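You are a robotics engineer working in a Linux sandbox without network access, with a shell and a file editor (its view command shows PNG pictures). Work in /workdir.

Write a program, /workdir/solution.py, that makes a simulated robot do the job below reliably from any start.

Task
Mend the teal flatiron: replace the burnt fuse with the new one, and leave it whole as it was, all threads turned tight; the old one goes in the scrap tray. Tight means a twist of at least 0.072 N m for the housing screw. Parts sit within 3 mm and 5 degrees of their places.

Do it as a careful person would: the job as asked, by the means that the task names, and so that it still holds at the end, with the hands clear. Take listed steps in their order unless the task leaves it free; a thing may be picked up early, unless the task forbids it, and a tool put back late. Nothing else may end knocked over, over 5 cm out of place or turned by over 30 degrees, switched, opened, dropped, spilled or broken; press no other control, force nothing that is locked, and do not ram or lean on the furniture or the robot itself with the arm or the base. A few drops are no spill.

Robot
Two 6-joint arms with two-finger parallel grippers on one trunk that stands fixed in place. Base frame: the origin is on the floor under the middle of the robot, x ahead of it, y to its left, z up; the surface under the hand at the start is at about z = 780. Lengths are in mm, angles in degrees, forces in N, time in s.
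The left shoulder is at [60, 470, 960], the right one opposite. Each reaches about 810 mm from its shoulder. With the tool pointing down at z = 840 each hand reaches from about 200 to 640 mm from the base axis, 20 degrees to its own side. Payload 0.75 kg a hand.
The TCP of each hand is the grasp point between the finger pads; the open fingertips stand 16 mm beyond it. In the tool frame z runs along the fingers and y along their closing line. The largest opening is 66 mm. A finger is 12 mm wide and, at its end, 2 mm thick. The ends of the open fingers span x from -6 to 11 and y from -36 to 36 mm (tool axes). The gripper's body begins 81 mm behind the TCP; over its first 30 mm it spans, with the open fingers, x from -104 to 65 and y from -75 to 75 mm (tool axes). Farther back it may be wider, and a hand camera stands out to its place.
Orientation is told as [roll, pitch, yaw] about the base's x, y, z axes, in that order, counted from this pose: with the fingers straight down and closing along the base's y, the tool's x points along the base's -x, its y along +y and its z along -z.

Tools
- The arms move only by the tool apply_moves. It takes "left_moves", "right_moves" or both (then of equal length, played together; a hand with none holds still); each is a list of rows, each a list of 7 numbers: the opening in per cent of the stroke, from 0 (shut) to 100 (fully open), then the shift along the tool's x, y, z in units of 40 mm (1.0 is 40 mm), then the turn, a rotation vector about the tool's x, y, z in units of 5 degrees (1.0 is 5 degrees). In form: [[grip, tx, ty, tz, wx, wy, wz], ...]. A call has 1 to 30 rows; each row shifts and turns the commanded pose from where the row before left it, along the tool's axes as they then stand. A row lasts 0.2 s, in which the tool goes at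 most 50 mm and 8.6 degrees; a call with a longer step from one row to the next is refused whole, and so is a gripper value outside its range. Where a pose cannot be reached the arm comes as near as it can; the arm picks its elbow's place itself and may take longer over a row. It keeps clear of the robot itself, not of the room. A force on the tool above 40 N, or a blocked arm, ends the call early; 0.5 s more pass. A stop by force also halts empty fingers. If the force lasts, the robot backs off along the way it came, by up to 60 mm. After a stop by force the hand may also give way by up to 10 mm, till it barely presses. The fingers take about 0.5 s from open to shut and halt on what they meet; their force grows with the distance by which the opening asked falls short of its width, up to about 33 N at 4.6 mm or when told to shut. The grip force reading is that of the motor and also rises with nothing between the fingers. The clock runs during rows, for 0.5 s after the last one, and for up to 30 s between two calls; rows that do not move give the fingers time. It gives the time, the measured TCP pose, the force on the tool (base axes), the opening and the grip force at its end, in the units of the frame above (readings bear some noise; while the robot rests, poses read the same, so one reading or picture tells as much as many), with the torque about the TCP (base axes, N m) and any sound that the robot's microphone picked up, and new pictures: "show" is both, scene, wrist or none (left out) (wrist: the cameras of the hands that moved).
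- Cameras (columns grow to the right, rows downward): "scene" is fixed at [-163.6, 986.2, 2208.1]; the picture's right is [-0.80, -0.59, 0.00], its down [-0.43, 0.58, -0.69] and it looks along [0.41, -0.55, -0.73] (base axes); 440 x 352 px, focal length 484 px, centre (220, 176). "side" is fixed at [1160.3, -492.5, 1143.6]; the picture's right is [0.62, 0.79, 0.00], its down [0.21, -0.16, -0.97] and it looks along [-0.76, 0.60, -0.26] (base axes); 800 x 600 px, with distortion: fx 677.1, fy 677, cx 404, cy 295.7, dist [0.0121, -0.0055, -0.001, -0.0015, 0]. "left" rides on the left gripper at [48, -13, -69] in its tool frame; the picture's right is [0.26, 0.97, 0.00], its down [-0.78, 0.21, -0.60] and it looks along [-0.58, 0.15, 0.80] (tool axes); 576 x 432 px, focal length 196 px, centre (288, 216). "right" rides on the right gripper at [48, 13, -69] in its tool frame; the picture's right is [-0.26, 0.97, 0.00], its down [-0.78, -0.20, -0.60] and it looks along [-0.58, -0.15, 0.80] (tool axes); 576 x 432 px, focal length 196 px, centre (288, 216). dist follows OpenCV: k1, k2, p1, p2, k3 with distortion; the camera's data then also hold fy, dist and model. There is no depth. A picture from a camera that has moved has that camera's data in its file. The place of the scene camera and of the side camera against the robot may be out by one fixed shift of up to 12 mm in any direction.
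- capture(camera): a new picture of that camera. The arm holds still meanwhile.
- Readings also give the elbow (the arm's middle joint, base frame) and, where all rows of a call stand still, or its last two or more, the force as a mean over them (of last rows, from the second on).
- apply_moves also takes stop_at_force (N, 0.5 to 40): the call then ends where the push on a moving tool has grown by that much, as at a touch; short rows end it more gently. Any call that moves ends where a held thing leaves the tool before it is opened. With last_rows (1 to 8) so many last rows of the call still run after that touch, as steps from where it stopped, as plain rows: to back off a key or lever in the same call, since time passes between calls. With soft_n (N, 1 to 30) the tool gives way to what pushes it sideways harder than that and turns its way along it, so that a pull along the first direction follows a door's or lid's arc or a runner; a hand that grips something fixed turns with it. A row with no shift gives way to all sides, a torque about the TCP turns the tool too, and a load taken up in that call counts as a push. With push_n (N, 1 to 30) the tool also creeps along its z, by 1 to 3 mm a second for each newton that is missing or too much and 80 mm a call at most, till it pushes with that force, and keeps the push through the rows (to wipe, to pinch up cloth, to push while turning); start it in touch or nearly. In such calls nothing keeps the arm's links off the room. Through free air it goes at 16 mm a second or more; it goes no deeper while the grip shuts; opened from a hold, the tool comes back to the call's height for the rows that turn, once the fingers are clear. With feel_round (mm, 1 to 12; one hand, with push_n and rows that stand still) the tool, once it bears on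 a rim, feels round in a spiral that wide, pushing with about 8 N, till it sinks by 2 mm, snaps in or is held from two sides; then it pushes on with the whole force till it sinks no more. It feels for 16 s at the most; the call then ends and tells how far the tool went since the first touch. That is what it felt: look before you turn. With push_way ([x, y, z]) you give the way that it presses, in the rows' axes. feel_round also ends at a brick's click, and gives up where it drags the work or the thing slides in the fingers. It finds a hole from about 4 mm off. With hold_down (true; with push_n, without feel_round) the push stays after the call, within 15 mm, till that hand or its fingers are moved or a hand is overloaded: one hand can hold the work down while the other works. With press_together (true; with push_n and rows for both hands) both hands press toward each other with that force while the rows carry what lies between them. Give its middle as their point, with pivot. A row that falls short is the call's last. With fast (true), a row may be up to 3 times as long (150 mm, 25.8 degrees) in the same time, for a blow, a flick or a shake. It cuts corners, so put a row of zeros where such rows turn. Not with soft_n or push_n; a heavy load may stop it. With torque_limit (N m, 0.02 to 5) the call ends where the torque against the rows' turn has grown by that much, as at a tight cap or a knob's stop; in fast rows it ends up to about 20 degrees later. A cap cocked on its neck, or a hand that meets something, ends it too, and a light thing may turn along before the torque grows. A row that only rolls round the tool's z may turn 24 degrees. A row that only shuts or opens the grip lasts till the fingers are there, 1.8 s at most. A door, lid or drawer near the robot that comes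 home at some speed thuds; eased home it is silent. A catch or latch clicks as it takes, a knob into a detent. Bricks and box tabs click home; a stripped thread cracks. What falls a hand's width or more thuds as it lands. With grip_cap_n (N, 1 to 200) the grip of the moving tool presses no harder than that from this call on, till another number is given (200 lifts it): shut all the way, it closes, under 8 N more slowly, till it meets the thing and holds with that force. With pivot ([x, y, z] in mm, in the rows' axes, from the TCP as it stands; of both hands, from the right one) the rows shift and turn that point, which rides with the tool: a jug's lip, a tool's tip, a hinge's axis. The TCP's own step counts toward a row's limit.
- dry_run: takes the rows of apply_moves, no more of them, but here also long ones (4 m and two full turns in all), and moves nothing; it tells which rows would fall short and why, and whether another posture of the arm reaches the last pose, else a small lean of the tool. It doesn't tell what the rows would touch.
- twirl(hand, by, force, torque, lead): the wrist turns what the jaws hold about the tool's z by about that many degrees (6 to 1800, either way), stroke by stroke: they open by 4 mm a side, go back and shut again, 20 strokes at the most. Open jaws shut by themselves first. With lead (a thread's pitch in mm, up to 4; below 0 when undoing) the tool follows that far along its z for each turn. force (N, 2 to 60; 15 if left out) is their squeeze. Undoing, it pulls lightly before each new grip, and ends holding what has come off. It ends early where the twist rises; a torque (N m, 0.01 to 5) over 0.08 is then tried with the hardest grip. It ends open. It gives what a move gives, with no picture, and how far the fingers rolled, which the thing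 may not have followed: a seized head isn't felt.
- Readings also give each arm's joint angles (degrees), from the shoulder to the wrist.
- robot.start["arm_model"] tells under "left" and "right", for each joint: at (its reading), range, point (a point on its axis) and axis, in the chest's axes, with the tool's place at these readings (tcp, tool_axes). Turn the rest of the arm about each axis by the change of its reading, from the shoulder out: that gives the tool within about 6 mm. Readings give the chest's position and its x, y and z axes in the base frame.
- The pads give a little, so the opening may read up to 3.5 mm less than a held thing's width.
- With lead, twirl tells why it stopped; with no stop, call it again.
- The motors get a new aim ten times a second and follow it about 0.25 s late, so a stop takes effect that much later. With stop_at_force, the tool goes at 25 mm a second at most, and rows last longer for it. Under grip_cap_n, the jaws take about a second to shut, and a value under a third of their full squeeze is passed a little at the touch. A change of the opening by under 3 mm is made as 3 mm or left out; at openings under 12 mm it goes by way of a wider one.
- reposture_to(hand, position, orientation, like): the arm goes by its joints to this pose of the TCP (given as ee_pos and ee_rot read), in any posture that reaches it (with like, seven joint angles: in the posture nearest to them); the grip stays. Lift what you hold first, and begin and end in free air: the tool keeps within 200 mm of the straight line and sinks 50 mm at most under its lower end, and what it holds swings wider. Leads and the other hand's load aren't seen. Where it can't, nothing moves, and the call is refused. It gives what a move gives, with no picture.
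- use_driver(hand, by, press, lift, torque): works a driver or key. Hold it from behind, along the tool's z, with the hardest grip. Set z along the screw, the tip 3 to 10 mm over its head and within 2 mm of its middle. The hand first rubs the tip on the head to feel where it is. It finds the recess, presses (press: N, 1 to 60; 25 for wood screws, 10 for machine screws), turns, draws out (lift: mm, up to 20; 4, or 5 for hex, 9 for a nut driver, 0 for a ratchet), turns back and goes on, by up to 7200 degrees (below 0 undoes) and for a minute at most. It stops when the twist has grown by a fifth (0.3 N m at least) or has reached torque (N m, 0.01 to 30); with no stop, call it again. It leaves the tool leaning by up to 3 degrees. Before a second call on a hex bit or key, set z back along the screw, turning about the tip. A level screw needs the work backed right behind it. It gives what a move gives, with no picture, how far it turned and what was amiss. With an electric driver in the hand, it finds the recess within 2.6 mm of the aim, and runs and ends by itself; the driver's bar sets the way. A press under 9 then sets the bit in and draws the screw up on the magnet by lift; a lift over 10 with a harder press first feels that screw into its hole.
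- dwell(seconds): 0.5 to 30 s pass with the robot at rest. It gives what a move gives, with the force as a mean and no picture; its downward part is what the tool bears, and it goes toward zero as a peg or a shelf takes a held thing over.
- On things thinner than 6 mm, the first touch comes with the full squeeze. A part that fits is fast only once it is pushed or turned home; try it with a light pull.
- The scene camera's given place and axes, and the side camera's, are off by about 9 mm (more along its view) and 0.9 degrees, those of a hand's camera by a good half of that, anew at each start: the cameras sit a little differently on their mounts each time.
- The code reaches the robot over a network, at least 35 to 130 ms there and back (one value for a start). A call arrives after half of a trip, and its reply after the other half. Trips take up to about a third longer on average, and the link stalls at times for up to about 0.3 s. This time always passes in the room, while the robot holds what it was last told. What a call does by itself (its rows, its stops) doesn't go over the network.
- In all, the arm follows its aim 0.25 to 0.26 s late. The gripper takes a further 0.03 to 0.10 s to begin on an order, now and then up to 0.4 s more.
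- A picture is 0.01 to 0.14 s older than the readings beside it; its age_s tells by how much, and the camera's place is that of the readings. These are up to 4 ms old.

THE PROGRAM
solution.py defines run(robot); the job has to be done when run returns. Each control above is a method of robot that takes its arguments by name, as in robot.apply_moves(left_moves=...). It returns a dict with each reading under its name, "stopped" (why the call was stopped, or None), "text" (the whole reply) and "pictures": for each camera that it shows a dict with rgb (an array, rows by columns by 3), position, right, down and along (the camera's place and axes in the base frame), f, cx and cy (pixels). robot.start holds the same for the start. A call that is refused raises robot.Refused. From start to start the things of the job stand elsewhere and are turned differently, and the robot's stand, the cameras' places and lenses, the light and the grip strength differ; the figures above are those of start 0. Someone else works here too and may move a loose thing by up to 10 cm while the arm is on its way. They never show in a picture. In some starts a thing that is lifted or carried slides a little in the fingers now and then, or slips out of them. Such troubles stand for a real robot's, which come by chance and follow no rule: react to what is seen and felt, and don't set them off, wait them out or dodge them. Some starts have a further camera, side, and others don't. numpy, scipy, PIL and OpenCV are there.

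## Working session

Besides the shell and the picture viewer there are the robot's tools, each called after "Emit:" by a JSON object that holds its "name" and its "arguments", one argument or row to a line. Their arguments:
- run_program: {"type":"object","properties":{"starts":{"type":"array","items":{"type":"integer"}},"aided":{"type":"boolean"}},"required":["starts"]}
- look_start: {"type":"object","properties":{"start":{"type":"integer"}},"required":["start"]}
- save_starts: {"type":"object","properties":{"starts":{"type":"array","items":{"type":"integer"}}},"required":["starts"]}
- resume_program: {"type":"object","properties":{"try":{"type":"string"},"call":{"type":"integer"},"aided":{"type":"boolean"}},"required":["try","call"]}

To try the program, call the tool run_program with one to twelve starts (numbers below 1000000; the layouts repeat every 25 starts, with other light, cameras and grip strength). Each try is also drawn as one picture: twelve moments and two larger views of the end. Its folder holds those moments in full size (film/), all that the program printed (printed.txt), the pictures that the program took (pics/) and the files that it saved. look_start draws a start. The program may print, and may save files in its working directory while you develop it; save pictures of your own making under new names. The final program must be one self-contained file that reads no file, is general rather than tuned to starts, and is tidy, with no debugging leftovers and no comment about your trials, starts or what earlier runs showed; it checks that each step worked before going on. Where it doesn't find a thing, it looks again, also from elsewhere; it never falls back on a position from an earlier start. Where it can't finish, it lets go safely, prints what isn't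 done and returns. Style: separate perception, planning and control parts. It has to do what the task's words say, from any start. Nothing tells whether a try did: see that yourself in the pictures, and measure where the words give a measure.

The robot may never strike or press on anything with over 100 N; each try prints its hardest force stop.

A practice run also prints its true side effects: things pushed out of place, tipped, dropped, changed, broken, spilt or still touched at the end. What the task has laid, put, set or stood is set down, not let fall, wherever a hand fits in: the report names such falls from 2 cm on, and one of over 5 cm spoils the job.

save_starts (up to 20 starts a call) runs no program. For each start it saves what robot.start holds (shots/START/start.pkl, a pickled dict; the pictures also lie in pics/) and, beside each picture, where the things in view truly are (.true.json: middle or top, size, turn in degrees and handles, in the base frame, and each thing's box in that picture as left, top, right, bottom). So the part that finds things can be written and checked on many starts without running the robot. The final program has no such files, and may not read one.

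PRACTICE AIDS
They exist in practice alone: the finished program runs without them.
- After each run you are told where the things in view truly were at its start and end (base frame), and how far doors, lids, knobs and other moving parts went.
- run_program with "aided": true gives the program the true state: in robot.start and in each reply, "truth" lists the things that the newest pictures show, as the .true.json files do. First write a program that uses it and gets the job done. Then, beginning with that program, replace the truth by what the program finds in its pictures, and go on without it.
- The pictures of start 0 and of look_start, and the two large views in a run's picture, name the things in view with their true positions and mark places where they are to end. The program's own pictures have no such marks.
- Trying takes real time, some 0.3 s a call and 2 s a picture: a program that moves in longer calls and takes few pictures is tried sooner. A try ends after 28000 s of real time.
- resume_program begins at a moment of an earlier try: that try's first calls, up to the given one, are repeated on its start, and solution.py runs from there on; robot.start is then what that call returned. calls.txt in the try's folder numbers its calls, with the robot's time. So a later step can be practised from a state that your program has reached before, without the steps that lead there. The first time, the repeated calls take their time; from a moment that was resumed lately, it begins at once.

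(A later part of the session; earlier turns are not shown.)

```bash
cd /workdir; cat src/e_arm.py
```

```text
class Mishap(Exception):
    """A step did not work out. It may at another try, after a new look."""


class Caught(Mishap):
    """A part does not come out of the iron."""


class Stuck(Exception):
    """The job cannot go on."""


class Arm:
    """One arm, moved in true poses, with the joints' friction made up for."""

    LEADS = np.array([[0.12, -0.2, 0.1, 0.1, 0.25, 0.15], [-0.14, -0.4, -0.7, -0.15, -0.4, -0.2]])
    JUMP = np.array([0.04, 0.1, 0.15, 0.12, 0.12, 0.15])
    MOST_PULL = np.array([1.2, 3.0, 2.5, 1.5, 2.2, 2.2])
    SHOULDER_LOAD = -2.1
    STRAIGHTEST = 4.0
    STROKE = 66.0

    def __init__(self, robot, side):
        self.robot, self.side = robot, side
        start = robot.start
        self.chain = Chain(start["arm_model"][side], np.array(start["chest position"]).round())
        self.sounds = ""
        self.take(start)
        self.picture = start["pictures"][side]
        axes = np.array([self.picture["right"], self.picture["down"], self.picture["along"]]).T
        camera = frame(self.picture["position"], Rotation.from_matrix(axes).as_matrix())
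        self.calibration = Calibration(self.chain, inverse(self.read_pose) @ camera)
        self.doubt = 25.0
        self.gains = np.ones(3)
        self.command = self.q.copy()
        self.opening = min(self.gap, self.STROKE)

    def take(self, reply):
        """Keeps the readings of a reply."""
        self.reply = reply
        self.read_pose = pose_of_reading(reply[self.side + "_ee_pos"], reply[self.side + "_ee_rot"])
        q = self.chain.joints_of(reply[self.side + "_joint angles"])
        pose, jacobian = self.chain.forward(q, True)
        weights = np.array([0.4, 0.4, 0.4, 1, 1, 1])
        system = np.vstack([jacobian * weights[:, None], np.eye(6)])
        self.q = q + np.linalg.lstsq(system, np.r_[offset(pose, self.read_pose) * weights, np.zeros(6)], rcond=None)[0]
        self.force = np.array(reply.get(self.side + "_mean force", reply[self.side + "_force"]))
        self.gap = reply[self.side + "_finger_gap"]
        self.sounds += "".join(line for line in reply["text"].splitlines() if "heard" in line)

    @property
    def pose(self):
        return self.calibration.tool(self.q)

    @property
    def popped(self):
        """Whether the last catch that was heard let go."""
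        return "pop" in self.sounds.rpartition("snap")[2]

    def view(self):
        self.picture = self.robot.capture(camera=self.side)["pictures"][self.side]
        view = View(self.picture, self.calibration, self.q.copy(), self.gap)
        view.develop(self.gains)
        return view

    def lead(self, q, direction):
        """How far each command has to run ahead of its joint to move it in the given direction."""
        lead = np.where(direction > 0, self.LEADS[0], self.LEADS[1])
        if direction[1] < 0:
            lead[1] += self.SHOULDER_LOAD * np.hypot(*(self.chain.forward(q)[:2, 3] - self.chain.shoulder[:2])) / 500
        return lead

    @property
    def idle(self):
        """The command at which friction holds every joint still."""
        return self.q + (self.lead(self.q, -np.ones(6)) + self.LEADS[0]) / 2

    def resync(self):
        """Makes the robot's commanded pose the one kept here, with no joint pulling."""
        command = self.idle
        pose = self.chain.forward(command)
        angles = Rotation.from_matrix(pose[:3, :3] @ TOOL_DOWN).as_euler("xyz", degrees=True)
        with contextlib.suppress(self.robot.Refused):
            self.take(self.robot.reposture_to(hand=self.side, position=pose[:3, 3].tolist(),
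                                              orientation=angles.tolist(), like=self.reply[self.side + "_joint angles"]))
            self.command = command

    def send(self, rows, **options):
        """Sends rows of opening (mm), shift (mm) and turn (degrees). Returns why the robot stopped early, or None."""
        rows = (np.array(rows, float) / np.r_[self.STROKE / 100, 40, 40, 40, 5, 5, 5]).round(7).tolist()
        for first in range(0, len(rows), 30):
            self.take(self.robot.apply_moves(**{self.side + "_moves": rows[first:first + 30]}, **options))
            if self.reply["stopped"]:
                self.command = self.q.copy()
                return self.reply["stopped"]
        return None

    def play(self, commands, rest=1, **options):
        """Sends joint commands, one a row, and some rows at rest."""
        poses = [self.chain.forward(self.command)]
        for command in commands:
            self.command = np.clip(command, self.chain.low + 1, self.chain.high - 1)
            self.command[2] = max(command[2], self.chain.crank + self.STRAIGHTEST)
            last, pose = poses[-1], self.chain.forward(self.command)
            gap = offset(last, pose)
            pieces = int(max(np.linalg.norm(gap[:3]) / 48, np.linalg.norm(gap[3:]) / 8.4)) + 1
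            poses += [blend(last, pose, (i + 1) / pieces) for i in range(pieces)]
        steps = [inverse(a) @ b for a, b in zip(poses, poses[1:])] + [np.eye(4)] * rest
        return self.send([np.r_[self.opening, step[:3, 3], turn_of(step)] for step in steps], **options)

    def follow(self, path):
        """Moves through joint angles, one set a row."""
        commands, lead, turned_at = [], self.command - self.q, self.q.copy()
        for q in path:
            moving = np.abs(q - turned_at) > 0.06
            lead = np.where(moving, self.lead(q, q - turned_at), lead)
            turned_at = np.where(moving, q, turned_at)
            commands.append(q + lead)
        return self.play(commands)

    def line(self, target, step=20.0):
        """Moves straight to a pose, by so many mm a row."""
        start = self.pose
        gap = offset(start, target)
        count = int(max(np.linalg.norm(gap[:3]) / step, np.linalg.norm(gap[3:]) / 7.0)) + 1
        return self.follow([self.calibration.joints(blend(start, target, (i + 1) / count)) for i in range(count)])

    def motions(self, focus):
        """How a point that rides with the tool moves, and how the tool turns, for one degree of each joint."""
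        pose, jacobian = self.chain.forward(self.q, True)
        jacobian[:3] += np.radians(np.cross(jacobian[3:].T, pose[:3, :3] @ focus)).T
        return jacobian

    def error(self, target, focus):
        return offset(self.pose @ frame(focus), target @ frame(focus))

    def nudge(self, target, tolerance=(0.5, 0.5, 1.0, 0.9, 0.9, 0.6), focus=(0, 0, 0)):
        """One correction toward a pose, by those joints that help more than their stick-slip harms."""
        scale = 1 / np.array(tolerance)
        error, jacobian = self.error(target, focus) * scale, self.motions(focus) * scale[:, None]
        best = None
        for used in itertools.product((True, False), repeat=6):
            used = np.array(used)
            change = np.zeros(6)
            change[used] = np.linalg.lstsq(jacobian[:, used], error, rcond=None)[0]
            cost = np.sum((jacobian @ change - error) ** 2) + np.sum((jacobian[:, used] * self.JUMP[used]) ** 2) * 0.5
            if used.any() and (best is None or cost < best[0]):
                best = cost, change, used
        _, change, used = best
        wanted = self.q + change + self.lead(self.q, change) - np.sign(change) * self.JUMP
        further = self.command + change * 0.8
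        command = np.where(change > 0, np.maximum(wanted, further), np.minimum(wanted, further))
        command = np.where(used, command, self.command)
        return self.play([np.clip(command, self.idle - self.MOST_PULL, self.idle + self.MOST_PULL)])

    def settle(self, target, across=0.5, along=1.5, twist=0.6, focus=(0, 0, 0), tries=6):
        """Corrects the pose until the readings show it near enough: sideways, in height and in heading.

        The longer that takes, the more is let pass, so that it ends on one of the better tries.
        """
        tolerance = np.array([across, across, along, 0.9, 0.9, twist])
        for tried in range(3 * tries):
            slack = max(0.5 + tried / tries, 1)
            if (np.abs(self.error(target, focus)) < tolerance * slack).all() or self.force[2] > 12:
                break
            self.nudge(target, tolerance, focus)

    def thread(self, target, focus, twist, through):
        """Takes a point that rides with the tool down to its place at a pose, and a little through it."""
        q = self.calibration.joints(target)
        q[1] += 4 / self.motions(focus)[2, 1]
        self.settle(self.calibration.tool(q), 0.3, 1.0, twist, focus, 12)
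        return self.creep(focus, through - self.error(target, focus)[2])

    def creep(self, focus, drop):
        """Lowers a point that rides with the tool by the shoulder alone, in steps that hardly overshoot."""
        command, goal, urge = self.idle, apply(self.pose, focus)[2] - drop, -2.5
        for _ in range(14):
            height = apply(self.pose, focus)[2]
            if height < goal or self.force[2] > 6:
                break
            command[1] = self.q[1] + self.LEADS[0, 1] - (height - goal + urge) / self.motions(focus)[2, 1]
            stopped = self.play([command])
            if stopped:
                return stopped
            urge += 0.5 * (height - apply(self.pose, focus)[2] < 0.3)
        return None

    def rise(self, start, height):
        """Goes up to a height over a pose in short steps, well centred."""
        for level in np.arange(height, self.pose[2, 3] - start[2, 3] + 0.5, -1.7)[::-1]:
            self.settle(raised(start, level), 0.6, 1.0, tries=2)

    def glide(self, target):
        """Moves sideways to a pose in short steps, none of them upward."""
        for _ in range(14):
            gap = offset(target, self.pose)
            left = np.linalg.norm(gap[:2])
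            if left < 0.9:
                break
            self.nudge(shifted(target, np.r_[gap[:2] * max(1 - 2.5 / left, 0), min(gap[2], 0)]))

    def roll(self, angle, **options):
        return self.play([self.command + (0, 0, 0, 0, 0, angle)], **options)

    def sink(self, target, beyond=0.0, step=3.0, bearing=5.0, free=None, focus=(0, 0, 0), up=UP):
        """Goes down to a pose, or beyond it, in short steps and well centred, until the hand bears on something.

        Returns the height over the pose at which it ends, and whether it bears.
        """
        forces, height = [], np.inf
        for _ in range(60):
            before, height = height, self.pose[2, 3] - target[2, 3]
            if free is not None and height < 3 and self.force[2] > free + bearing:
                return height, True
            if height + beyond < (0.7 if before - height > 0.15 else 1.6):
                break
            stopped = self.nudge(shifted(target, up / up[2] * max(height - step, -beyond)), focus=focus)
            forces.append(self.force[2])
            if stopped or forces[-1] > (min(np.median(forces[:3]), 2.0) if free is None else free + 2) + bearing:
                return self.pose[2, 3] - target[2, 3], True
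        return self.pose[2, 3] - target[2, 3], False

    def grip(self, opening, rest=2):
        self.opening = opening
        return self.play([], rest)

    @contextlib.contextmanager
    def pinching(self, force):
        """Keeps the fingers shut with a small force meanwhile."""
        opening, self.opening = self.opening, 0.0
        self.play([], 10, grip_cap_n=force)
        try:
            yield
        finally:
            self.grip(opening, 4)
            self.play([], 1, grip_cap_n=200)

    def press(self, force):
        """Pushes straight down for a moment. The command is not known after that, until a resync."""
        self.send([np.r_[self.opening, np.zeros(6)]] * 8, push_n=force, push_way=(-self.pose[2, :3]).tolist())
        self.command = self.q.copy()

    def strokes(self, count, angle, opening, shut):
        """Opens, rolls back, shuts and rolls on by an angle, so many times; ends shut."""
        def rows(grip, roll):
            pieces = max(2, int(np.ceil(abs(roll) / 23)))
            return [[grip, 0, 0, 0, 0, 0, share] for share in [0] + [roll / pieces] * pieces + [0]]
        self.opening = shut
        return self.send((rows(opening, -angle) + rows(shut, angle)) * count)
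```

```bash
cd /workdir; sed -n 330,500p src/f_job.py
```

```text
        arm.sounds = ""
        self.locate(thing, arm, thing.pose @ grip.pose, hold.opening)
        up = thing.pose[:3, 2] if thing.askew else UP
        self.check(arm, arm.line(shifted(thing.pose @ grip.pose, 30 * up)))
        self.check(arm, arm.line(shifted(thing.pose @ grip.pose, 18 * up), 6))
        self.recheck(arm, thing)
        tool = thing.pose @ grip.pose
        arm.settle(shifted(tool, 18 * up), 0.7, 3)
        height, _ = arm.sink(tool, step=6, up=up)
        if height < 2.5:
            arm.settle(tool, 0.5, 0.8 if hold.floor else 1.2, tries=4)
            arm.grip(0, 3)
            if abs(arm.gap - hold.width) < 2.5:
                return
            arm.grip(hold.opening)
        self.back_off(arm)
        raise Mishap("the fingers did not get hold")

    def weigh_up(self):
        """Measures how the held part lies in the fingers. Returns the view."""
        part, grip = self.held, self.grip
        self.check(grip.arm)
        view = self.look(grip.arm)
        closing = np.abs(grip.pose[:3, 1])
        spread = np.r_[3 - 2.3 * closing, 2 + 4 * closing]
        for scale, reaches in ((1, (8, 5, 3, 2)), (2.5, (20, 14, 9, 5, 3, 2))):
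            seen = self.bench.sighting(part, [view], spread * scale, reaches=reaches, pivot=np.array(grip.hold.touch))
            if seen.quality > 0.5:
                part.pose = seen.pose
                self.grip = grip._replace(pose=inverse(seen.pose) @ view.tool)
                break
        return view

    def release(self):
        """Opens the fingers, draws the hand up and leaves the part where the hand had it."""
        part, grip, arm = self.held, self.grip, self.grip.arm
        self.check(arm)
        self.held = None
        arm.resync()
        arm.grip(grip.hold.opening, 3)
        self.back_off(arm)

    def set_down(self, pose):
        """Stands the held part at a pose on the board or in the tray."""
        part, arm = self.held, self.grip.arm
        self.use(arm)
        self.travel(arm, within_reach(arm, raised(pose, 48) @ self.grip.pose))
        self.weigh_up()
        tool = self.tool_for(pose)
        self.check(arm, arm.line(raised(tool, 16), 8))
        height, _ = arm.sink(tool, beyond=2.0, step=5, bearing=4)
        if height > 7:
            self.back_off(arm)
            raise Mishap("the spot for the %s is taken" % part.name)
        grip = self.grip
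        self.release()
        part.pose = pose
        self.locate(part, arm, tool, grip.hold.opening)

    def tool_for(self, pose):
        """The tool's pose that brings the held part to a pose, or to its place if the arm cannot turn it so."""
        tool = pose @ self.grip.pose
        if reachable(self.grip.arm, raised(tool, 15), 604):
            return tool
        touch = np.array(self.grip.hold.touch)
        return pose @ frame(touch) @ frame(rotation=self.grip.rotation) @ frame(-apply(inverse(self.grip.pose), touch))

    def let_go(self):
        """Stands what the hand still holds on the nearest free spot."""
        if self.held:
            part, grip = self.held, self.grip
            self.back_off(grip.arm, 20)
            spots = self.planner.spots(part, self.bench.others(part))
            for pose in sorted(spots, key=lambda spot: np.linalg.norm(offset(part.pose, spot))):
                if self.planner.can_hold(grip, part, pose, self.planner.LIFT, self.planner.obstacles(part)):
                    return self.set_down(pose)
            raise Stuck("no room to set the %s down" % part.name)

    def take_off(self, part, next_parts):
        if part in self.parked:
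            grip = self.any_grip(part)
            return self.locate(part, grip.arm, part.pose @ grip.pose, grip.hold.opening)
        later = [self.parts["burnt fuse"], self.parts["new fuse"]]
        move = self.planner.parking([part] + next_parts, later)
        if move:
            list(self.overviews([(apply(move.pose, part.middle), 0)]))
            move = self.planner.parking([part] + next_parts, later)
        if not move:
            list(self.overviews([(apply(self.bench.board.pose, (x, -60, 0)), 0) for x in (-250, 0, 250)]))
            raise Mishap("no room for the " + part.name)
        self.pick(part, move.grip)
        self.parked.append(part)
        self.set_down(move.pose)

    def open_up(self, housing, next_parts):
        """Takes the housing off. If a screw holds it, or it drops back, both screws are seen to again."""
        for end in () if housing in self.bench.loose else SCREWS:
            self.undo(end)
        try:
            self.take_off(housing, next_parts)
        except Mishap as mishap:
            if self.fallen or isinstance(mishap, Caught):
                self.out = dict.fromkeys(SCREWS, self.THREAD + (1.0 if self.fallen else -0.5))
            raise

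    def any_grip(self, part):
        grips = self.planner.first_grips(part)
        if not grips:
            raise Stuck("the %s is out of reach" % part.name)
        return grips[0]

    def bring(self, part, goals, way):
        """Gets a part into a grip that reaches one of its goals, by way of the board if need be."""
        for _ in range(3):
            move, direct = self.planner.carry(part, goals, way)
            if move is None:
                raise Mishap("no grip takes the %s to its place" % part.name)
            self.pick(part, move.grip)
            if direct:
                return move.pose
            self.set_down(move.pose)
        raise Mishap("the %s does not get within reach" % part.name)

    def scrap(self, fuse):
        for view in self.overviews([(self.tray.place, 0)]):
            if not self.bench.confirm(self.tray, [view], (8, 8, 0.7, 0.3, 0.3, 6)):
                self.search(self.tray, self.tray.place)
        floor = self.tray.pose[2, 3] + TRAY_FLOOR
        goals = [self.bench.laid(fuse, self.tray.place, heading(self.tray.pose) + yaw, floor) for yaw in range(0, 360, 30)]
        self.set_down(self.bring(fuse, goals, self.planner.LIFT))

    def put_on(self, part):
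        if part not in self.bench.loose:
            grip = self.any_grip(part)
            return self.locate(self.iron, grip.arm, self.iron.pose @ grip.pose, grip.hold.opening)
        way = self.planner.way_out(part)
        turned = inverse(self.iron.pose) @ self.bring(part, part.seats(self.iron.pose), way)
        arm = self.grip.arm
        self.travel(arm, shifted(self.iron.pose @ turned, way[-1] + (0, 0, 6)) @ self.grip.pose)
        try:
            self.fit(part, turned)
        except Mishap:
            if self.held:
                self.check(arm, arm.line(shifted(self.iron.pose @ turned, way[-1]) @ self.grip.pose, 5))
                self.let_go()
                self.locate(self.iron, arm, self.iron.pose @ turned @ self.grip.pose, arm.STROKE)
            raise
        tool = arm.pose
        self.leave_in_seat()
        self.locate(self.iron, arm, tool, self.grip.hold.opening)

    def fit(self, part, turned):
        """Takes the held part through its gates and into its seat. It feels round for them, with a new aim from
        above after every few tries. At the very last try, screws that miss their posts are left for later.
        """
        arm, self.side_views = self.grip.arm, {}
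        for first in range(0, 16, 4):
            tries = [np.zeros(3)] + spiral(12)[first:first + 4]
            if all(any(self.insert(part, gate, turned, aside * gate.play, len(tries) > 1) for aside in tries)
                   for gate in part.gates):
                return
            top = shifted(self.iron.pose @ turned, self.planner.way_out(part)[-1] + (0, 0, 6))
            self.check(arm, arm.line(top @ self.grip.pose, 5))
        raise Mishap("the %s does not go in" % part.name)

    def take_aim(self, turned):
        """Measures the held part and the iron in one view. Returns the tool's pose that seats the part."""
        view = self.weigh_up()
        for scale, reaches in ((1, (8, 5, 3, 2)), (4, (18, 12, 8, 5, 3, 2))):
            spread = np.multiply((1.5, 1.5, 0.5, 0.2, 0.2, 1), (scale, scale, 1, 1, 1, scale))
            seen = self.bench.sighting(self.iron, [view], spread, reaches=reaches)
```

```bash
cd /workdir; cat src/d_plan.py
```

```text
PAD_X, TIP_Z = 3.4, 16.7
TIP_CORNERS = box((-1.5, 8.4), (0,), (TIP_Z,))
FARTHEST = 596.0

# Where the pads go on a part: the point between them, how far past the TCP that lies, the headings that the
# tool's x may take, the width read when it is held, the opening to come with, how low the fingertips may go
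# and whether it serves to push the part home.
Hold = namedtuple("Hold", "touch depth headings width opening floor firm", defaults=[0.0, True])
# A narrow on a part's way in: how high over its seat the part meets it, with which point, how far to go
# through it at first and how widely to feel round for it.
Gate = namedtuple("Gate", "height point through play", defaults=[3.0, 0.75])
Grip = namedtuple("Grip", "arm pose hold lean rotation helper", defaults=[None])
Move = namedtuple("Move", "grip pose")
Stance = namedtuple("Stance", "arm end lean toward swing")


class Part(Thing):
    """A part of the iron, and how it is handled.

    way_out: the shifts by which it leaves its seat. snap: the push that takes it home. turns: the turns at
    which it fits. anchors: spots at which the other hand may hold the iron down while the part is pulled out.
    latched: it counts as free only once its catch was heard to let go.
    """

    def __init__(self, name, shapes, holds, way_out, gates, snap=0, turns=(0,), anchors=(), latched=False):
        super().__init__(shapes, np.eye(4), name)
        self.holds, self.way_out = holds, np.array(way_out, float)
        self.gates, self.snap, self.turns, self.anchors, self.latched = gates, snap, turns, anchors, latched

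    def seats(self, iron_pose):
        return [moved(iron_pose, self.middle, np.array([0, 0, 0, 0, 0, angle])) for angle in self.turns]


def iron_parts():
    fuse_holds = [Hold((FUSE_X, 0, 20.5), 13, (0, 180), 35.0, 48, 18.0),
                  Hold((FUSE_X, 0, 20.5), 13, (90, -90), 11.5, 27, 18.0, firm=False)]
    fuse_gates = [Gate(3, (FUSE_X, 0, FLOOR))]
    handle = [(x, 0, HANDLE_TOP) for x in (-65, -45, -25, -5)]
    heel_x, between_screws = np.mean(HEEL_FACES), np.mean(list(SCREWS.values()))
    parts = [
        Part("heel rest", [HEEL], [Hold((heel_x, 0, 96), 2, (90, -90), 13.5, 27)],
             [(0, 0, 25), (-12, 0, 40), (-20, 0, 66)], [Gate(20, (heel_x, 0, 19))], snap=21, anchors=handle),
        Part("housing", [HOUSING], [Hold((-17, 0, 123), 0, (0, 180), 29.5, 46)], [(0, 0, 54)],
             [Gate(41, (NEEDLE_X, 0, 16)), Gate(8, (between_screws, 0, 50), 0.7, 0.45)]),
        Part("tank", [TANK], [Hold((-18, side * 32, 51.5), 10.5, (0, 180), 32.5, 45) for side in (1, -1)],
             [(0, 0, 40)], [Gate(15, (-18, 0, SKIRT_TOP))]),
        Part("skirt", [SKIRT], [Hold((-18, 0, 38.5), 10.5, (0, 180), 27.3, 42)], [(0, 0, 62)],
             [Gate(32, (between_screws, 0, 26))]),
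        Part("burnt fuse", [BURNT_FUSE], fuse_holds, [(0, 0, 30)], fuse_gates, turns=(0, 180), latched=True),
        Part("new fuse", [NEW_FUSE], fuse_holds, [(0, 0, 30)], fuse_gates, snap=17, turns=(0, 180)),
        Part("needle", [NEEDLE], [Hold((NEEDLE_X, 0, 74), 10, (0, 30, -30), 21.5, 36)], [(0, 0, 25)], [], snap=16,
             anchors=handle)]
    return {part.name: part for part in parts}


def aimed(point, distance, lean, toward, roll=0.0):
    """The tool pointing at a point from a distance; it leans toward a heading, which its x takes too."""
    rotation = turn([0, 0, toward + 180]) @ TOOL_DOWN @ turn([0, -lean, 0]) @ turn([0, 0, roll])
    return frame(point, rotation) @ frame((0, 0, -distance))


def touching(tool, point):
    """The tool, turned as it is, with the lowest corner of its shut fingertips on a point."""
    tips = apply(tool, TIP_CORNERS)
    return shifted(tool, point - tips[tips[:, 2].argmin()])


def hand_of(tool, gap):
    return fingers_of(tool, gap) + [Thing([PALM], tool)]


def clearance(movers, obstacles, enough=40.0):
    """The least distance between two sets of things, below zero where they overlap."""
    least = enough
    for mover, obstacle in itertools.product(movers, obstacles):
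        for one, other in ((mover, obstacle), (obstacle, mover)):
            points = apply(inverse(other.pose) @ one.pose, np.vstack([shape.skin for shape in one.shapes]))
            for shape in other.shapes:
                close = points[((points > shape.low - enough) & (points < shape.high + enough)).all(1)]
                for solid in shape.solids if len(close) else ():
                    least = min(least, (close @ solid.planes[:, :3].T + solid.planes[:, 3]).max(1).min())
    return least


def reachable(arm, pose, farthest=FARTHEST):
    if not 230 < arm.calibration.stretch(pose) <= farthest:
        return False
    q = arm.calibration.joints(pose)
    return bool((q > arm.chain.low + 7).all() and (q < arm.chain.high - 7).all() and q[4] > 12)


def within_reach(arm, pose):
    """A pose drawn toward the shoulder as far as the arm needs."""
    inward = unit((arm.chain.shoulder - pose[:3, 3]) * (1, 1, 0))
    for _ in range(100):
        if arm.calibration.stretch(pose) <= FARTHEST:
            break
        pose = shifted(pose, 4 * inward)
    return pose


def bearing(arm, point):
    """The heading from a point to the arm's shoulder."""
    way = arm.chain.shoulder - point
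    return np.degrees(np.arctan2(way[1], way[0]))


def rest_pose(arm):
    return aimed(arm.chain.shoulder * (1, 1.05, 1) + (250, 0, 120), 0, 0, 180)


def stance_pose(stance, iron_pose, roll=0.0, rise=0.0, ahead=0.7):
    """The tool with its fingertips on the deck, round a screw's head that stands out by some rise.

    The head lies only a little ahead of the axis of the roll, or the strokes would drag the iron. The tool
    leans so that the corner of the fingertips at that axis is the low one.
    """
    tool = aimed((0, 0, 0), 0, stance.lean, stance.toward, 180)
    lowest = apply(tool, TIP_CORNERS)[:, 2].min()
    head = apply(tool, (ahead, 0, (lowest + 1.9 + rise - ahead * tool[2, 0]) / tool[2, 2]))
    shift = SCREWS[stance.end] - head[0], -head[1], DECK - lowest
    return iron_pose @ shifted(tool, shift) @ frame(rotation=turn([0, 0, roll]))


def cradle_pose(stance, iron_pose, roll, opening):
    """The tool with its open fingertips on the deck, and the middle of its pads over a screw's hole."""
    tool = aimed((0, 0, 0), 0, stance.lean, stance.toward, 180 + roll)
    lowest = apply(tool, TIP_CORNERS)[:, 2].min() - abs(tool[2, 1]) * opening / 2
    head = apply(tool, (PAD_X, 0, (lowest + 7 - PAD_X * tool[2, 0]) / tool[2, 2]))
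    return iron_pose @ shifted(tool, (SCREWS[stance.end] - head[0], -head[1], DECK - lowest))


class Planner:
    """Chooses arms, grips, places and ways from what is known of the bench."""

    LEANS = (0, 8, 14, 20, 26, 32, -10, -20, 38, 45)
    LIFT = np.array([[0.0, 0.0, 50.0]])

    def __init__(self, bench, arms):
        self.bench, self.arms = bench, arms

    def obstacles(self, *left_out):
        return self.bench.others(*left_out) + [Thing([BACKDROP], self.bench.board.pose)]

    def overhead(self, *left_out):
        """What a travelling hand keeps clear of."""
        return self.obstacles(*left_out) + [Thing([ODDS_AND_ENDS], self.bench.board.pose), Thing([TRUNK], np.eye(4))]

    def nearest_first(self, point):
        return sorted(self.arms, key=lambda arm: np.linalg.norm(point - arm.chain.shoulder))

    # Ways and viewpoints

    def route(self, arm, goal, held=None, grip_pose=None):
        """Joint angles along a clear way to a pose, or None."""
        obstacles, start, calibration = self.overhead(held), arm.pose, arm.calibration
        obstacles += [Thing([OTHER_HAND], other.pose) for other in self.arms if other is not arm]

        def room(q):
            tool = calibration.tool(q)
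            load = [held.at(tool @ inverse(grip_pose))] if held else []
            free = clearance(hand_of(tool, max(arm.gap, arm.opening)) + load, obstacles, 22 + arm.doubt)
            return free - arm.doubt, tool[:3, 3]

        def joints(pose, like):
            q = calibration.joints(pose)
            q[5] = np.clip(like[5] + wrap(q[5] - like[5]), arm.chain.low[5] + 3, arm.chain.high[5] - 3)
            return q

        def way_up(pose, back, level):
            clear, path = pose @ frame((0, 0, -back)), [calibration.joints(pose)]
            for a, b in ((pose, clear), (clear, within_reach(arm, raised(clear, max(level - clear[2, 3], 0))))):
                count = int(np.linalg.norm(offset(a, b)) / 22 + 0.99)
                path += [joints(blend(a, b, (k + 1) / count), path[0]) for k in range(count)]
            return path

        def swung(first, last):
            count = int(max(np.abs(last - first).max() / 7, np.abs(last - first)[:3].max() / 3)) + 1
            return list(np.linspace(first, last, count + 1)[1:])

        ends = [room(arm.q), room(calibration.joints(goal))]
        levels = [0, *(max(start[2, 3], goal[2, 3]) + np.array([0, 25, 50, 80, 120, 170]))]
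        demands = (0.15, 20, 1.5), (0, 20, 1.5), (0, 5, 1.5), (0, 3, 4)
        backs = (0, 0), (40, 0), (0, 90), (90, 90)
        for (widening, most, slack), back, inward, level in itertools.product(demands, backs, (0, 60, 130), levels):
            up, down = way_up(start, back[0], level), way_up(goal, back[1], level)[::-1]
            mean = (up[-1] + down[0]) / 2
            middle = calibration.tool(mean)
            middle = joints(shifted(middle, inward * unit((arm.chain.shoulder - middle[:3, 3]) * (1, 1, 0))), mean)
            path = up + swung(up[-1], middle) + swung(middle, down[0]) + down
            if all(free >= min([most] + [end - slack + widening * np.linalg.norm(place - at) for end, at in ends])
                   for free, place in map(room, path)):
                return path
        return None

    def overview(self, arm, point, distances=(240, 180, 300), turned=0):
        """A pose from which the arm's camera sees the surroundings of a point, or None."""
        for lean, distance in itertools.product((0, 15, 30, 45), distances):
            pose = aimed(point, distance, lean, bearing(arm, point) + turned)
            if reachable(arm, pose, 585) and clearance(hand_of(pose, 66), self.overhead()) > 30:
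                return pose
        return None

    def shown(self, arm, thing, pose, opening):
        """The outline of a thing as the arm's camera would see it from a pose."""
        view = View(arm.picture, arm.calibration, arm.calibration.joints(pose), opening)
        return Outline(view, thing, self.bench.others(thing) + [self.bench.board] + view.fingers)

    def close_ups(self, thing, at_work, nearest=0):
        """Arms and poses for a close look at a thing, those that show most of it first."""
        options = []
        for arm, turned in itertools.product(self.arms, (0, 70, -70)):
            pose = self.overview(arm, thing.place, (max(70 + thing.size / 2, nearest), 170, 240), turned)
            if pose is not None:
                worth = self.shown(arm, thing, pose, arm.STROKE).worth.sum()
                options.append((worth * (1.5 if arm in at_work else 1), arm, pose))
        return [option[1:] for option in sorted(options, key=lambda option: -option[0])]

    def lookouts(self, wanted, radius, at_work):
        """Overviews, each the one that shows most of the board's cells that are still wanted, with its aim."""
        board, options = self.bench.board, []
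        places = apply(board.pose, self.bench.map.cells[::4, ::4].reshape(-1, 3))
        for x, y, turned, arm in itertools.product(range(-330, 331, 110), (-150, -50, 50), (0, 70, -70), self.arms):
            point = apply(board.pose, (x, y, 0))
            pose = self.overview(arm, point, turned=turned)
            if pose is not None:
                view = View(arm.picture, arm.calibration, arm.calibration.joints(pose), arm.STROKE)
                rays = unit(places - view.eye)
                shown = view.inside(view.project(places), 25) & (np.abs(places - point) < radius - 15).all(1)
                shown &= cast(view.eye, rays, self.bench.others() + view.fingers)[3] < 0
                options.append((arm, pose, point, shown * rays[:, 2] ** 2))
        weights = wanted(places)
        while options:
            gains = [shown @ weights * (1.5 if arm in at_work else 1) for arm, _, _, shown in options]
            arm, pose, point, shown = options.pop(int(np.argmax(gains)))
            weights = weights * (1 - 0.95 * np.sqrt(shown))
            yield arm, pose, point

    def vantage(self, arm, thing, tool, opening):
        """Of some poses over a working pose, the one whose picture will tell a thing's place best."""
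        best = None
        for rise in (45, 80, 120, 170):
            pose = within_reach(arm, raised(tool, rise))
            if reachable(arm, pose) and clearance(hand_of(pose, opening), self.obstacles()) > 4:
                outline = self.shown(arm, thing, pose, opening)
                doubt = outline.doubt(thing, Bench.LYING)
                cost = doubt[0] + doubt[1] + np.radians(doubt[5]) * thing.size / 3 + 0.002 * rise
                cost += len(outline.points) < thing.fewest_edges
                if best is None or cost < best[0]:
                    best = cost, pose

    def side_view(self, arm, housing, grip, x):
        """A pose from which an arm sees a spot on the deck of the housing that the other one holds, or None."""
        point, mount = apply(housing.pose, (x, 0, DECK + 3)), arm.calibration.camera_in_tool()
        facing = bearing(arm, point)
        abreast = facing + wrap(heading(housing.pose) + 90 - facing, 180)
        way = [raised(self.bench.iron.pose, rise) for rise in (0, 30, 60)]
        busy = [Thing([OTHER_HAND], pose @ grip.pose) for pose in way]
        things = self.overhead() + [housing.at(pose) for pose in way]
        screens = [Thing([HANDLE] + [NEEDLE] * (x != NEEDLE_X), housing.pose)] + hand_of(grip.arm.pose, grip.hold.width)
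        options = itertools.product((150, 170, 190, 210, 240, 280, 350), range(-60, 61, 15))
        for distance, aside in sorted(options, key=lambda option: option[0] + 0.6 * abs(option[1])):
            eye = aimed(point, distance, 67, abreast + aside)[:3, 3]
            rays = unit(point + np.outer((-10, 0, 10), unit(np.cross(UP, eye - point))) - eye)
            if (cast(eye, rays, screens)[0] < distance).any():
                continue
            for roll, lean, turned in itertools.product((90, -90, 0), (62, 74, 50), (0, 20, -20, 40, -40, 60, -60)):
                pose = aimed(eye, 0, lean, abreast + aside + turned, roll) @ frame(-mount[:3, 3])
                hand, sight = hand_of(pose, arm.STROKE), rays[1] @ (pose @ mount)[:3, :3]
                if (sight[2] > 0.78 and reachable(arm, pose, 588) and (cast(eye, rays, hand[:2])[3] < 0).all()
                        and clearance(hand, busy, 8) > 4 and clearance(hand, things, 20) > 16
                        and len(self.shown(arm, self.bench.iron, pose, arm.STROKE).points) > 100):
                    return pose
        return None

    def calibration_poses(self, arm, count):
        """Views of the iron that between them tell the most of the arm's errors, in a short round."""
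        calibration, options = arm.calibration, []
        steps = np.diag(calibration.SPREAD) * 0.01
        for x, distance, lean, aside, roll in itertools.product((-70, 50), (150, 240), (0, 20, 38), (-50, 0, 50),
                                                                (-85, 0, 85)):
            point = apply(self.bench.iron.pose, (x, 0, 55))
            pose = aimed(point, distance, lean, bearing(arm, point) + aside, roll)
            if reachable(arm, pose, 585) and clearance(hand_of(pose, 66), self.overhead(), 45) >= 45:
                q = calibration.joints(pose)
                change = [offset(calibration.camera(q), calibration.camera(q, calibration.values + s)) for s in steps]
                options.append((pose, q, np.transpose(change) / 0.01 / np.array([[1.0]] * 3 + [[0.3]] * 3)))
        covariance, chosen = np.eye(len(steps)), []
        while options and len(chosen) < count:
            gains = [np.linalg.slogdet(np.eye(6) + change @ covariance @ change.T)[1] for _, _, change in options]
            chosen.append(options.pop(int(np.argmax(gains))))
            covariance = np.linalg.inv(np.linalg.inv(covariance) + chosen[-1][2].T @ chosen[-1][2])
        poses, q = [], arm.q
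        while chosen:
            pose, q, _ = chosen.pop(int(np.argmin([np.abs(option[1] - q).max() for option in chosen])))
            poses.append(pose)
        return poses

    # Grips

    def can_hold(self, grip, part, pose, way, obstacles):
        """Whether the arm can hold a part by a grip where it lies, and along the shifts of a way."""
        tool = pose @ grip.pose
        if not all(reachable(grip.arm, shifted(tool, shift)) for shift in list(way[::-1]) + [np.zeros(3)]):
            return False
        *fingers, palm = hand_of(tool, grip.hold.opening)
        return (clearance(fingers, obstacles, 5) > -1 and clearance([palm], obstacles + [part.at(pose)], 10) > 5
                and self.over_board(tool))

    def over_board(self, tool):
        """Whether the hand's body stays above whatever may lie on the board."""
        return apply(tool, PALM.corners)[:, 2].min() > self.bench.board.pose[2, 3] + 30

    def way_out(self, part):
        return part.way_out @ self.bench.iron.pose[:3, :3].T

    def way_up(self, part):
        """The shifts by which a part is lifted from where it is now."""
        if part not in self.bench.loose:
            return self.way_out(part)
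        lowest = apply(part.pose, part.corners)[:, 2].min() - self.bench.board.pose[2, 3]
        return np.array([UP * max(POST_TOP + 10 - lowest, 30)]) if part.askew else self.LIFT

    def grips(self, part, pose, way, obstacles):
        """The grips that serve for a part at a pose, the most upright first."""
        arms = self.nearest_first(apply(pose, part.middle))
        for hold, lean, arm in itertools.product(part.holds, self.LEANS, arms):
            for toward in hold.headings:
                tool = aimed(hold.touch, hold.depth, lean, toward) @ frame((-PAD_X, 0, 0))
                tool = raised(tool, max(hold.floor - apply(tool, TIP_CORNERS)[:, 2].min(), 0))
                grip = Grip(arm, tool, hold, lean, tool[:3, :3])
                if self.can_hold(grip, part, pose, way, obstacles):
                    yield grip

    def without(self, part):
        """The obstacles to handling a part: all but itself and what sits on it in the iron."""
        iron, shapes = self.bench.iron, self.bench.iron.shapes
        below = shapes[:shapes.index(part.shapes[0])] if part.shapes[0] in shapes else shapes
        return [Thing(below, iron.pose)] + self.obstacles(iron, part)

    def first_grips(self, part):
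        """The grips by which a part can be taken from where it is now."""
        pose = (part if part in self.bench.loose else self.bench.iron).pose
        return sorted(self.grips(part, pose, self.way_up(part), self.without(part)), key=self.awkwardness)

    def awkwardness(self, grip):
        return self.LEANS.index(grip.lean) + 2.5 * (not grip.hold.firm)

    def steadying_poses(self, part, arm):
        """Poses in which an arm can hold the iron down next to a part, the best first."""
        options, obstacles = [], self.without(part)
        for spot, lean, aside, roll in itertools.product(part.anchors, (25, 38, 50, 62), (0, 35, -35), (0, 90, -90, 180)):
            point = apply(self.bench.iron.pose, spot)
            tool = touching(aimed(point, 0, lean, bearing(arm, point) + aside, roll), point)
            if (reachable(arm, tool, 588) and reachable(arm, raised(tool, 45)) and self.over_board(tool)
                    and clearance(hand_of(raised(tool, 8), 0), obstacles, 10) > 7
                    and clearance([Thing([PALM], tool)], obstacles, 20) > 15):
                options.append((lean + 0.2 * abs(aside) + 0.05 * abs(roll) + 0.5 * abs(spot[0] - part.middle[0]), tool))
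        return [tool for _, tool in sorted(options, key=lambda option: option[0])]

    def steadied_first(self, part, grips):
        """Those grips first that leave room for the other hand to hold the iron down, each with its pose for that."""
        poses, rest = {}, []
        for grip in grips:
            helper = next(arm for arm in self.arms if arm is not grip.arm)
            if helper not in poses:
                poses[helper] = [] if part in self.bench.loose else self.steadying_poses(part, helper)
            busy = [Thing([PALM], shifted(self.bench.iron.pose @ grip.pose, shift))
                    for shift in [(0, 0, 0), (0, 0, 80), self.way_out(part)[-1]]]
            busy += fingers_of(self.bench.iron.pose @ grip.pose, grip.hold.opening)
            tool = next((tool for tool in poses[helper]
                         if all(clearance([Thing([OTHER_HAND], tool)], [thing], 12) > 10 for thing in busy)), None)
            if tool is None:
                rest.append(grip)
            else:
                yield grip._replace(helper=(helper, inverse(self.bench.iron.pose) @ tool))
        yield from rest

    def can_stand(self, arm, poses, opening):
        iron = self.bench.iron
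        obstacles = self.obstacles(iron) + [Thing([HANDLE, NEEDLE], iron.pose)]
        return all(reachable(arm, raised(pose, 15)) and clearance(hand_of(pose, opening), obstacles, 10) > 4.3
                   for pose in poses)

    def stances(self, end, arms, swings):
        for arm, lean, swing, aside in itertools.product(arms, range(16, 45, 2), swings, range(-50, 51, 10)):
            yield Stance(arm, end, lean, aside + 180 * (end == "rear"), min(swing, 30 - 0.4 * lean))

    def strain(self, stance):
        """A cost for stretching the arm, which then shakes."""
        return 0.02 * max(stance.arm.calibration.stretch(stance_pose(stance, self.bench.iron.pose)) - 540, 0) ** 2

    def turning_stance(self, end):
        """How to stand over a screw to turn it: upright, in line with the iron and with a wide swing; or None."""
        def cost(stance):
            return stance.lean - 0.9 * stance.swing + 0.05 * abs(wrap(2 * stance.toward)) + self.strain(stance)

        for stance in sorted(self.stances(end, self.arms, (22.5, 18, 14)), key=cost):
            poses = [stance_pose(stance, self.bench.iron.pose, side * stance.swing) for side in (1, -1, 0)]
            if self.can_stand(stance.arm, poses, 14):
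                return stance
        return None

    def cradle(self, start, shifts, opening):
        """A pose at a screw from which to lead its head through some shifts, closing across its lean; or None."""
        axis, options = unit(shifts[0] + 8 * UP), []
        for stance in self.stances(start.end, [start.arm], (0,)):
            cost = stance.lean + self.strain(stance)
            for roll in (0, 22, -22, 45, -45):
                pose = cradle_pose(stance, self.bench.iron.pose, roll, opening)
                options.append((cost + 0.2 * abs(roll) + 120 * abs(pose[:3, 1] @ axis), pose))
        for _, pose in sorted(options, key=lambda option: option[0]):
            if self.can_stand(start.arm, [shifted(pose, shift) for shift in shifts], opening):
                return pose
        return None

    # Places

    def spots(self, part, taken, margin=11):
        """Poses at which a part can stand on the bare board, the snuggest first."""
        chart = self.bench.map
        free = chart.bare.copy()
        for thing in taken:
            free &= ~chart.covered(thing, 3)
        centre = np.array(free.shape) // 2
        origin = apply(self.bench.board.pose, chart.cells[tuple(centre)])
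        found, overhang = [], max(0.2 * (part.size - 225), -15)
        for yaw in heading(self.bench.board.pose) + np.arange(0, 360, 30):
            thing = part.at(self.bench.laid(part, origin, yaw))

            def count(cells, width, beyond):
                stamp = chart.covered(thing, width).astype(np.float32)
                padded = np.pad(cells.astype(np.float32), np.c_[centre, free.shape - centre - 1], constant_values=beyond)
                return cv2.matchTemplate(padded, stamp, cv2.TM_CCORR)

            fits = (count(~free, margin, 0) < 0.5) & (count(free & False, -overhang, 1) < 0.5)
            room = count(free, 50, 0)
            found += [(room[i, j], yaw, apply(self.bench.board.pose, chart.cells[i, j]))
                      for i, j in 2 * np.argwhere(fits[::2, ::2])]
        return [self.bench.laid(part, place, yaw) for _, yaw, place in sorted(found, key=lambda spot: spot[0])]

    def parking(self, parts, later=()):
        """A grip and a spot for the first of some parts, such that the others find room too; or None."""
        jobs = [(part, list(itertools.islice(self.steadied_first(part, self.first_grips(part)), 8))) for part in parts]
        hands = [thing for part in list(parts) + list(later) for grip in self.first_grips(part)[:1]
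                 for thing in hand_of((part if part in self.bench.loose else self.bench.iron).pose @ grip.pose, 50)]
        order = sorted(range(len(jobs)), key=lambda k: -jobs[k][0].size)

        def arrange(moves, parked, used, margin, budget):
            if len(moves) == len(jobs):
                return moves
            part, grips = jobs[order[len(moves)]]
            spots = self.spots(part, self.bench.others(part) + parked, margin)
            obstacles = self.obstacles(part) + parked
            for grip in grips:
                tried = []
                for pose in spots:
                    if (len(tried) < 4 and all(np.linalg.norm(offset(pose, other)) > 45 for other in tried)
                            and self.can_hold(grip, part, pose, self.LIFT, obstacles)
                            and clearance(used, [part.at(pose)], 20) > 12):
                        if next(budget, None) is None:
                            return None
                        tried.append(pose)
                        plan = arrange(moves + [Move(grip, pose)], parked + [part.at(pose)],
                                       used + hand_of(pose @ grip.pose, 50), margin, budget)
                        if plan:
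                            return plan
            return None

        for margin, tries in ((16, 40), (11, 80), (7, 120)):
            plan = arrange([], [], hands, margin, iter(range(tries)))
            if plan:
                return plan[order.index(0)]
        return self.parking(parts[:-1], later) if len(parts) > 1 else None

    def carry(self, part, goals, way):
        """The move that takes a part to one of some goals, or else to where another grip can take it on."""
        def serves(grip):
            return grip.hold.firm or not part.snap

        obstacles, grips = self.without(part), self.first_grips(part)
        for grip, goal in itertools.product(filter(serves, grips), goals):
            if self.can_hold(grip, part, goal, way, obstacles):
                return Move(grip, goal), True
        onward = sorted((grip for goal in goals[::max(len(goals) // 4, 1)]
                         for grip in self.grips(part, goal, way, obstacles) if serves(grip)), key=self.awkwardness)
        obstacles = self.obstacles(part)
        for margin, most in ((22, 2), (22, 6), (12, 6), (10, 40)):
            for pose in self.spots(part, self.bench.others(part), margin)[::-1]:
                if any(self.can_hold(grip, part, pose, self.LIFT, obstacles) for grip in onward[:most]):
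                    for grip in grips[:most]:
                        if self.can_hold(grip, part, pose, self.LIFT, obstacles):
                            return Move(grip, pose), False
        return None, False
```

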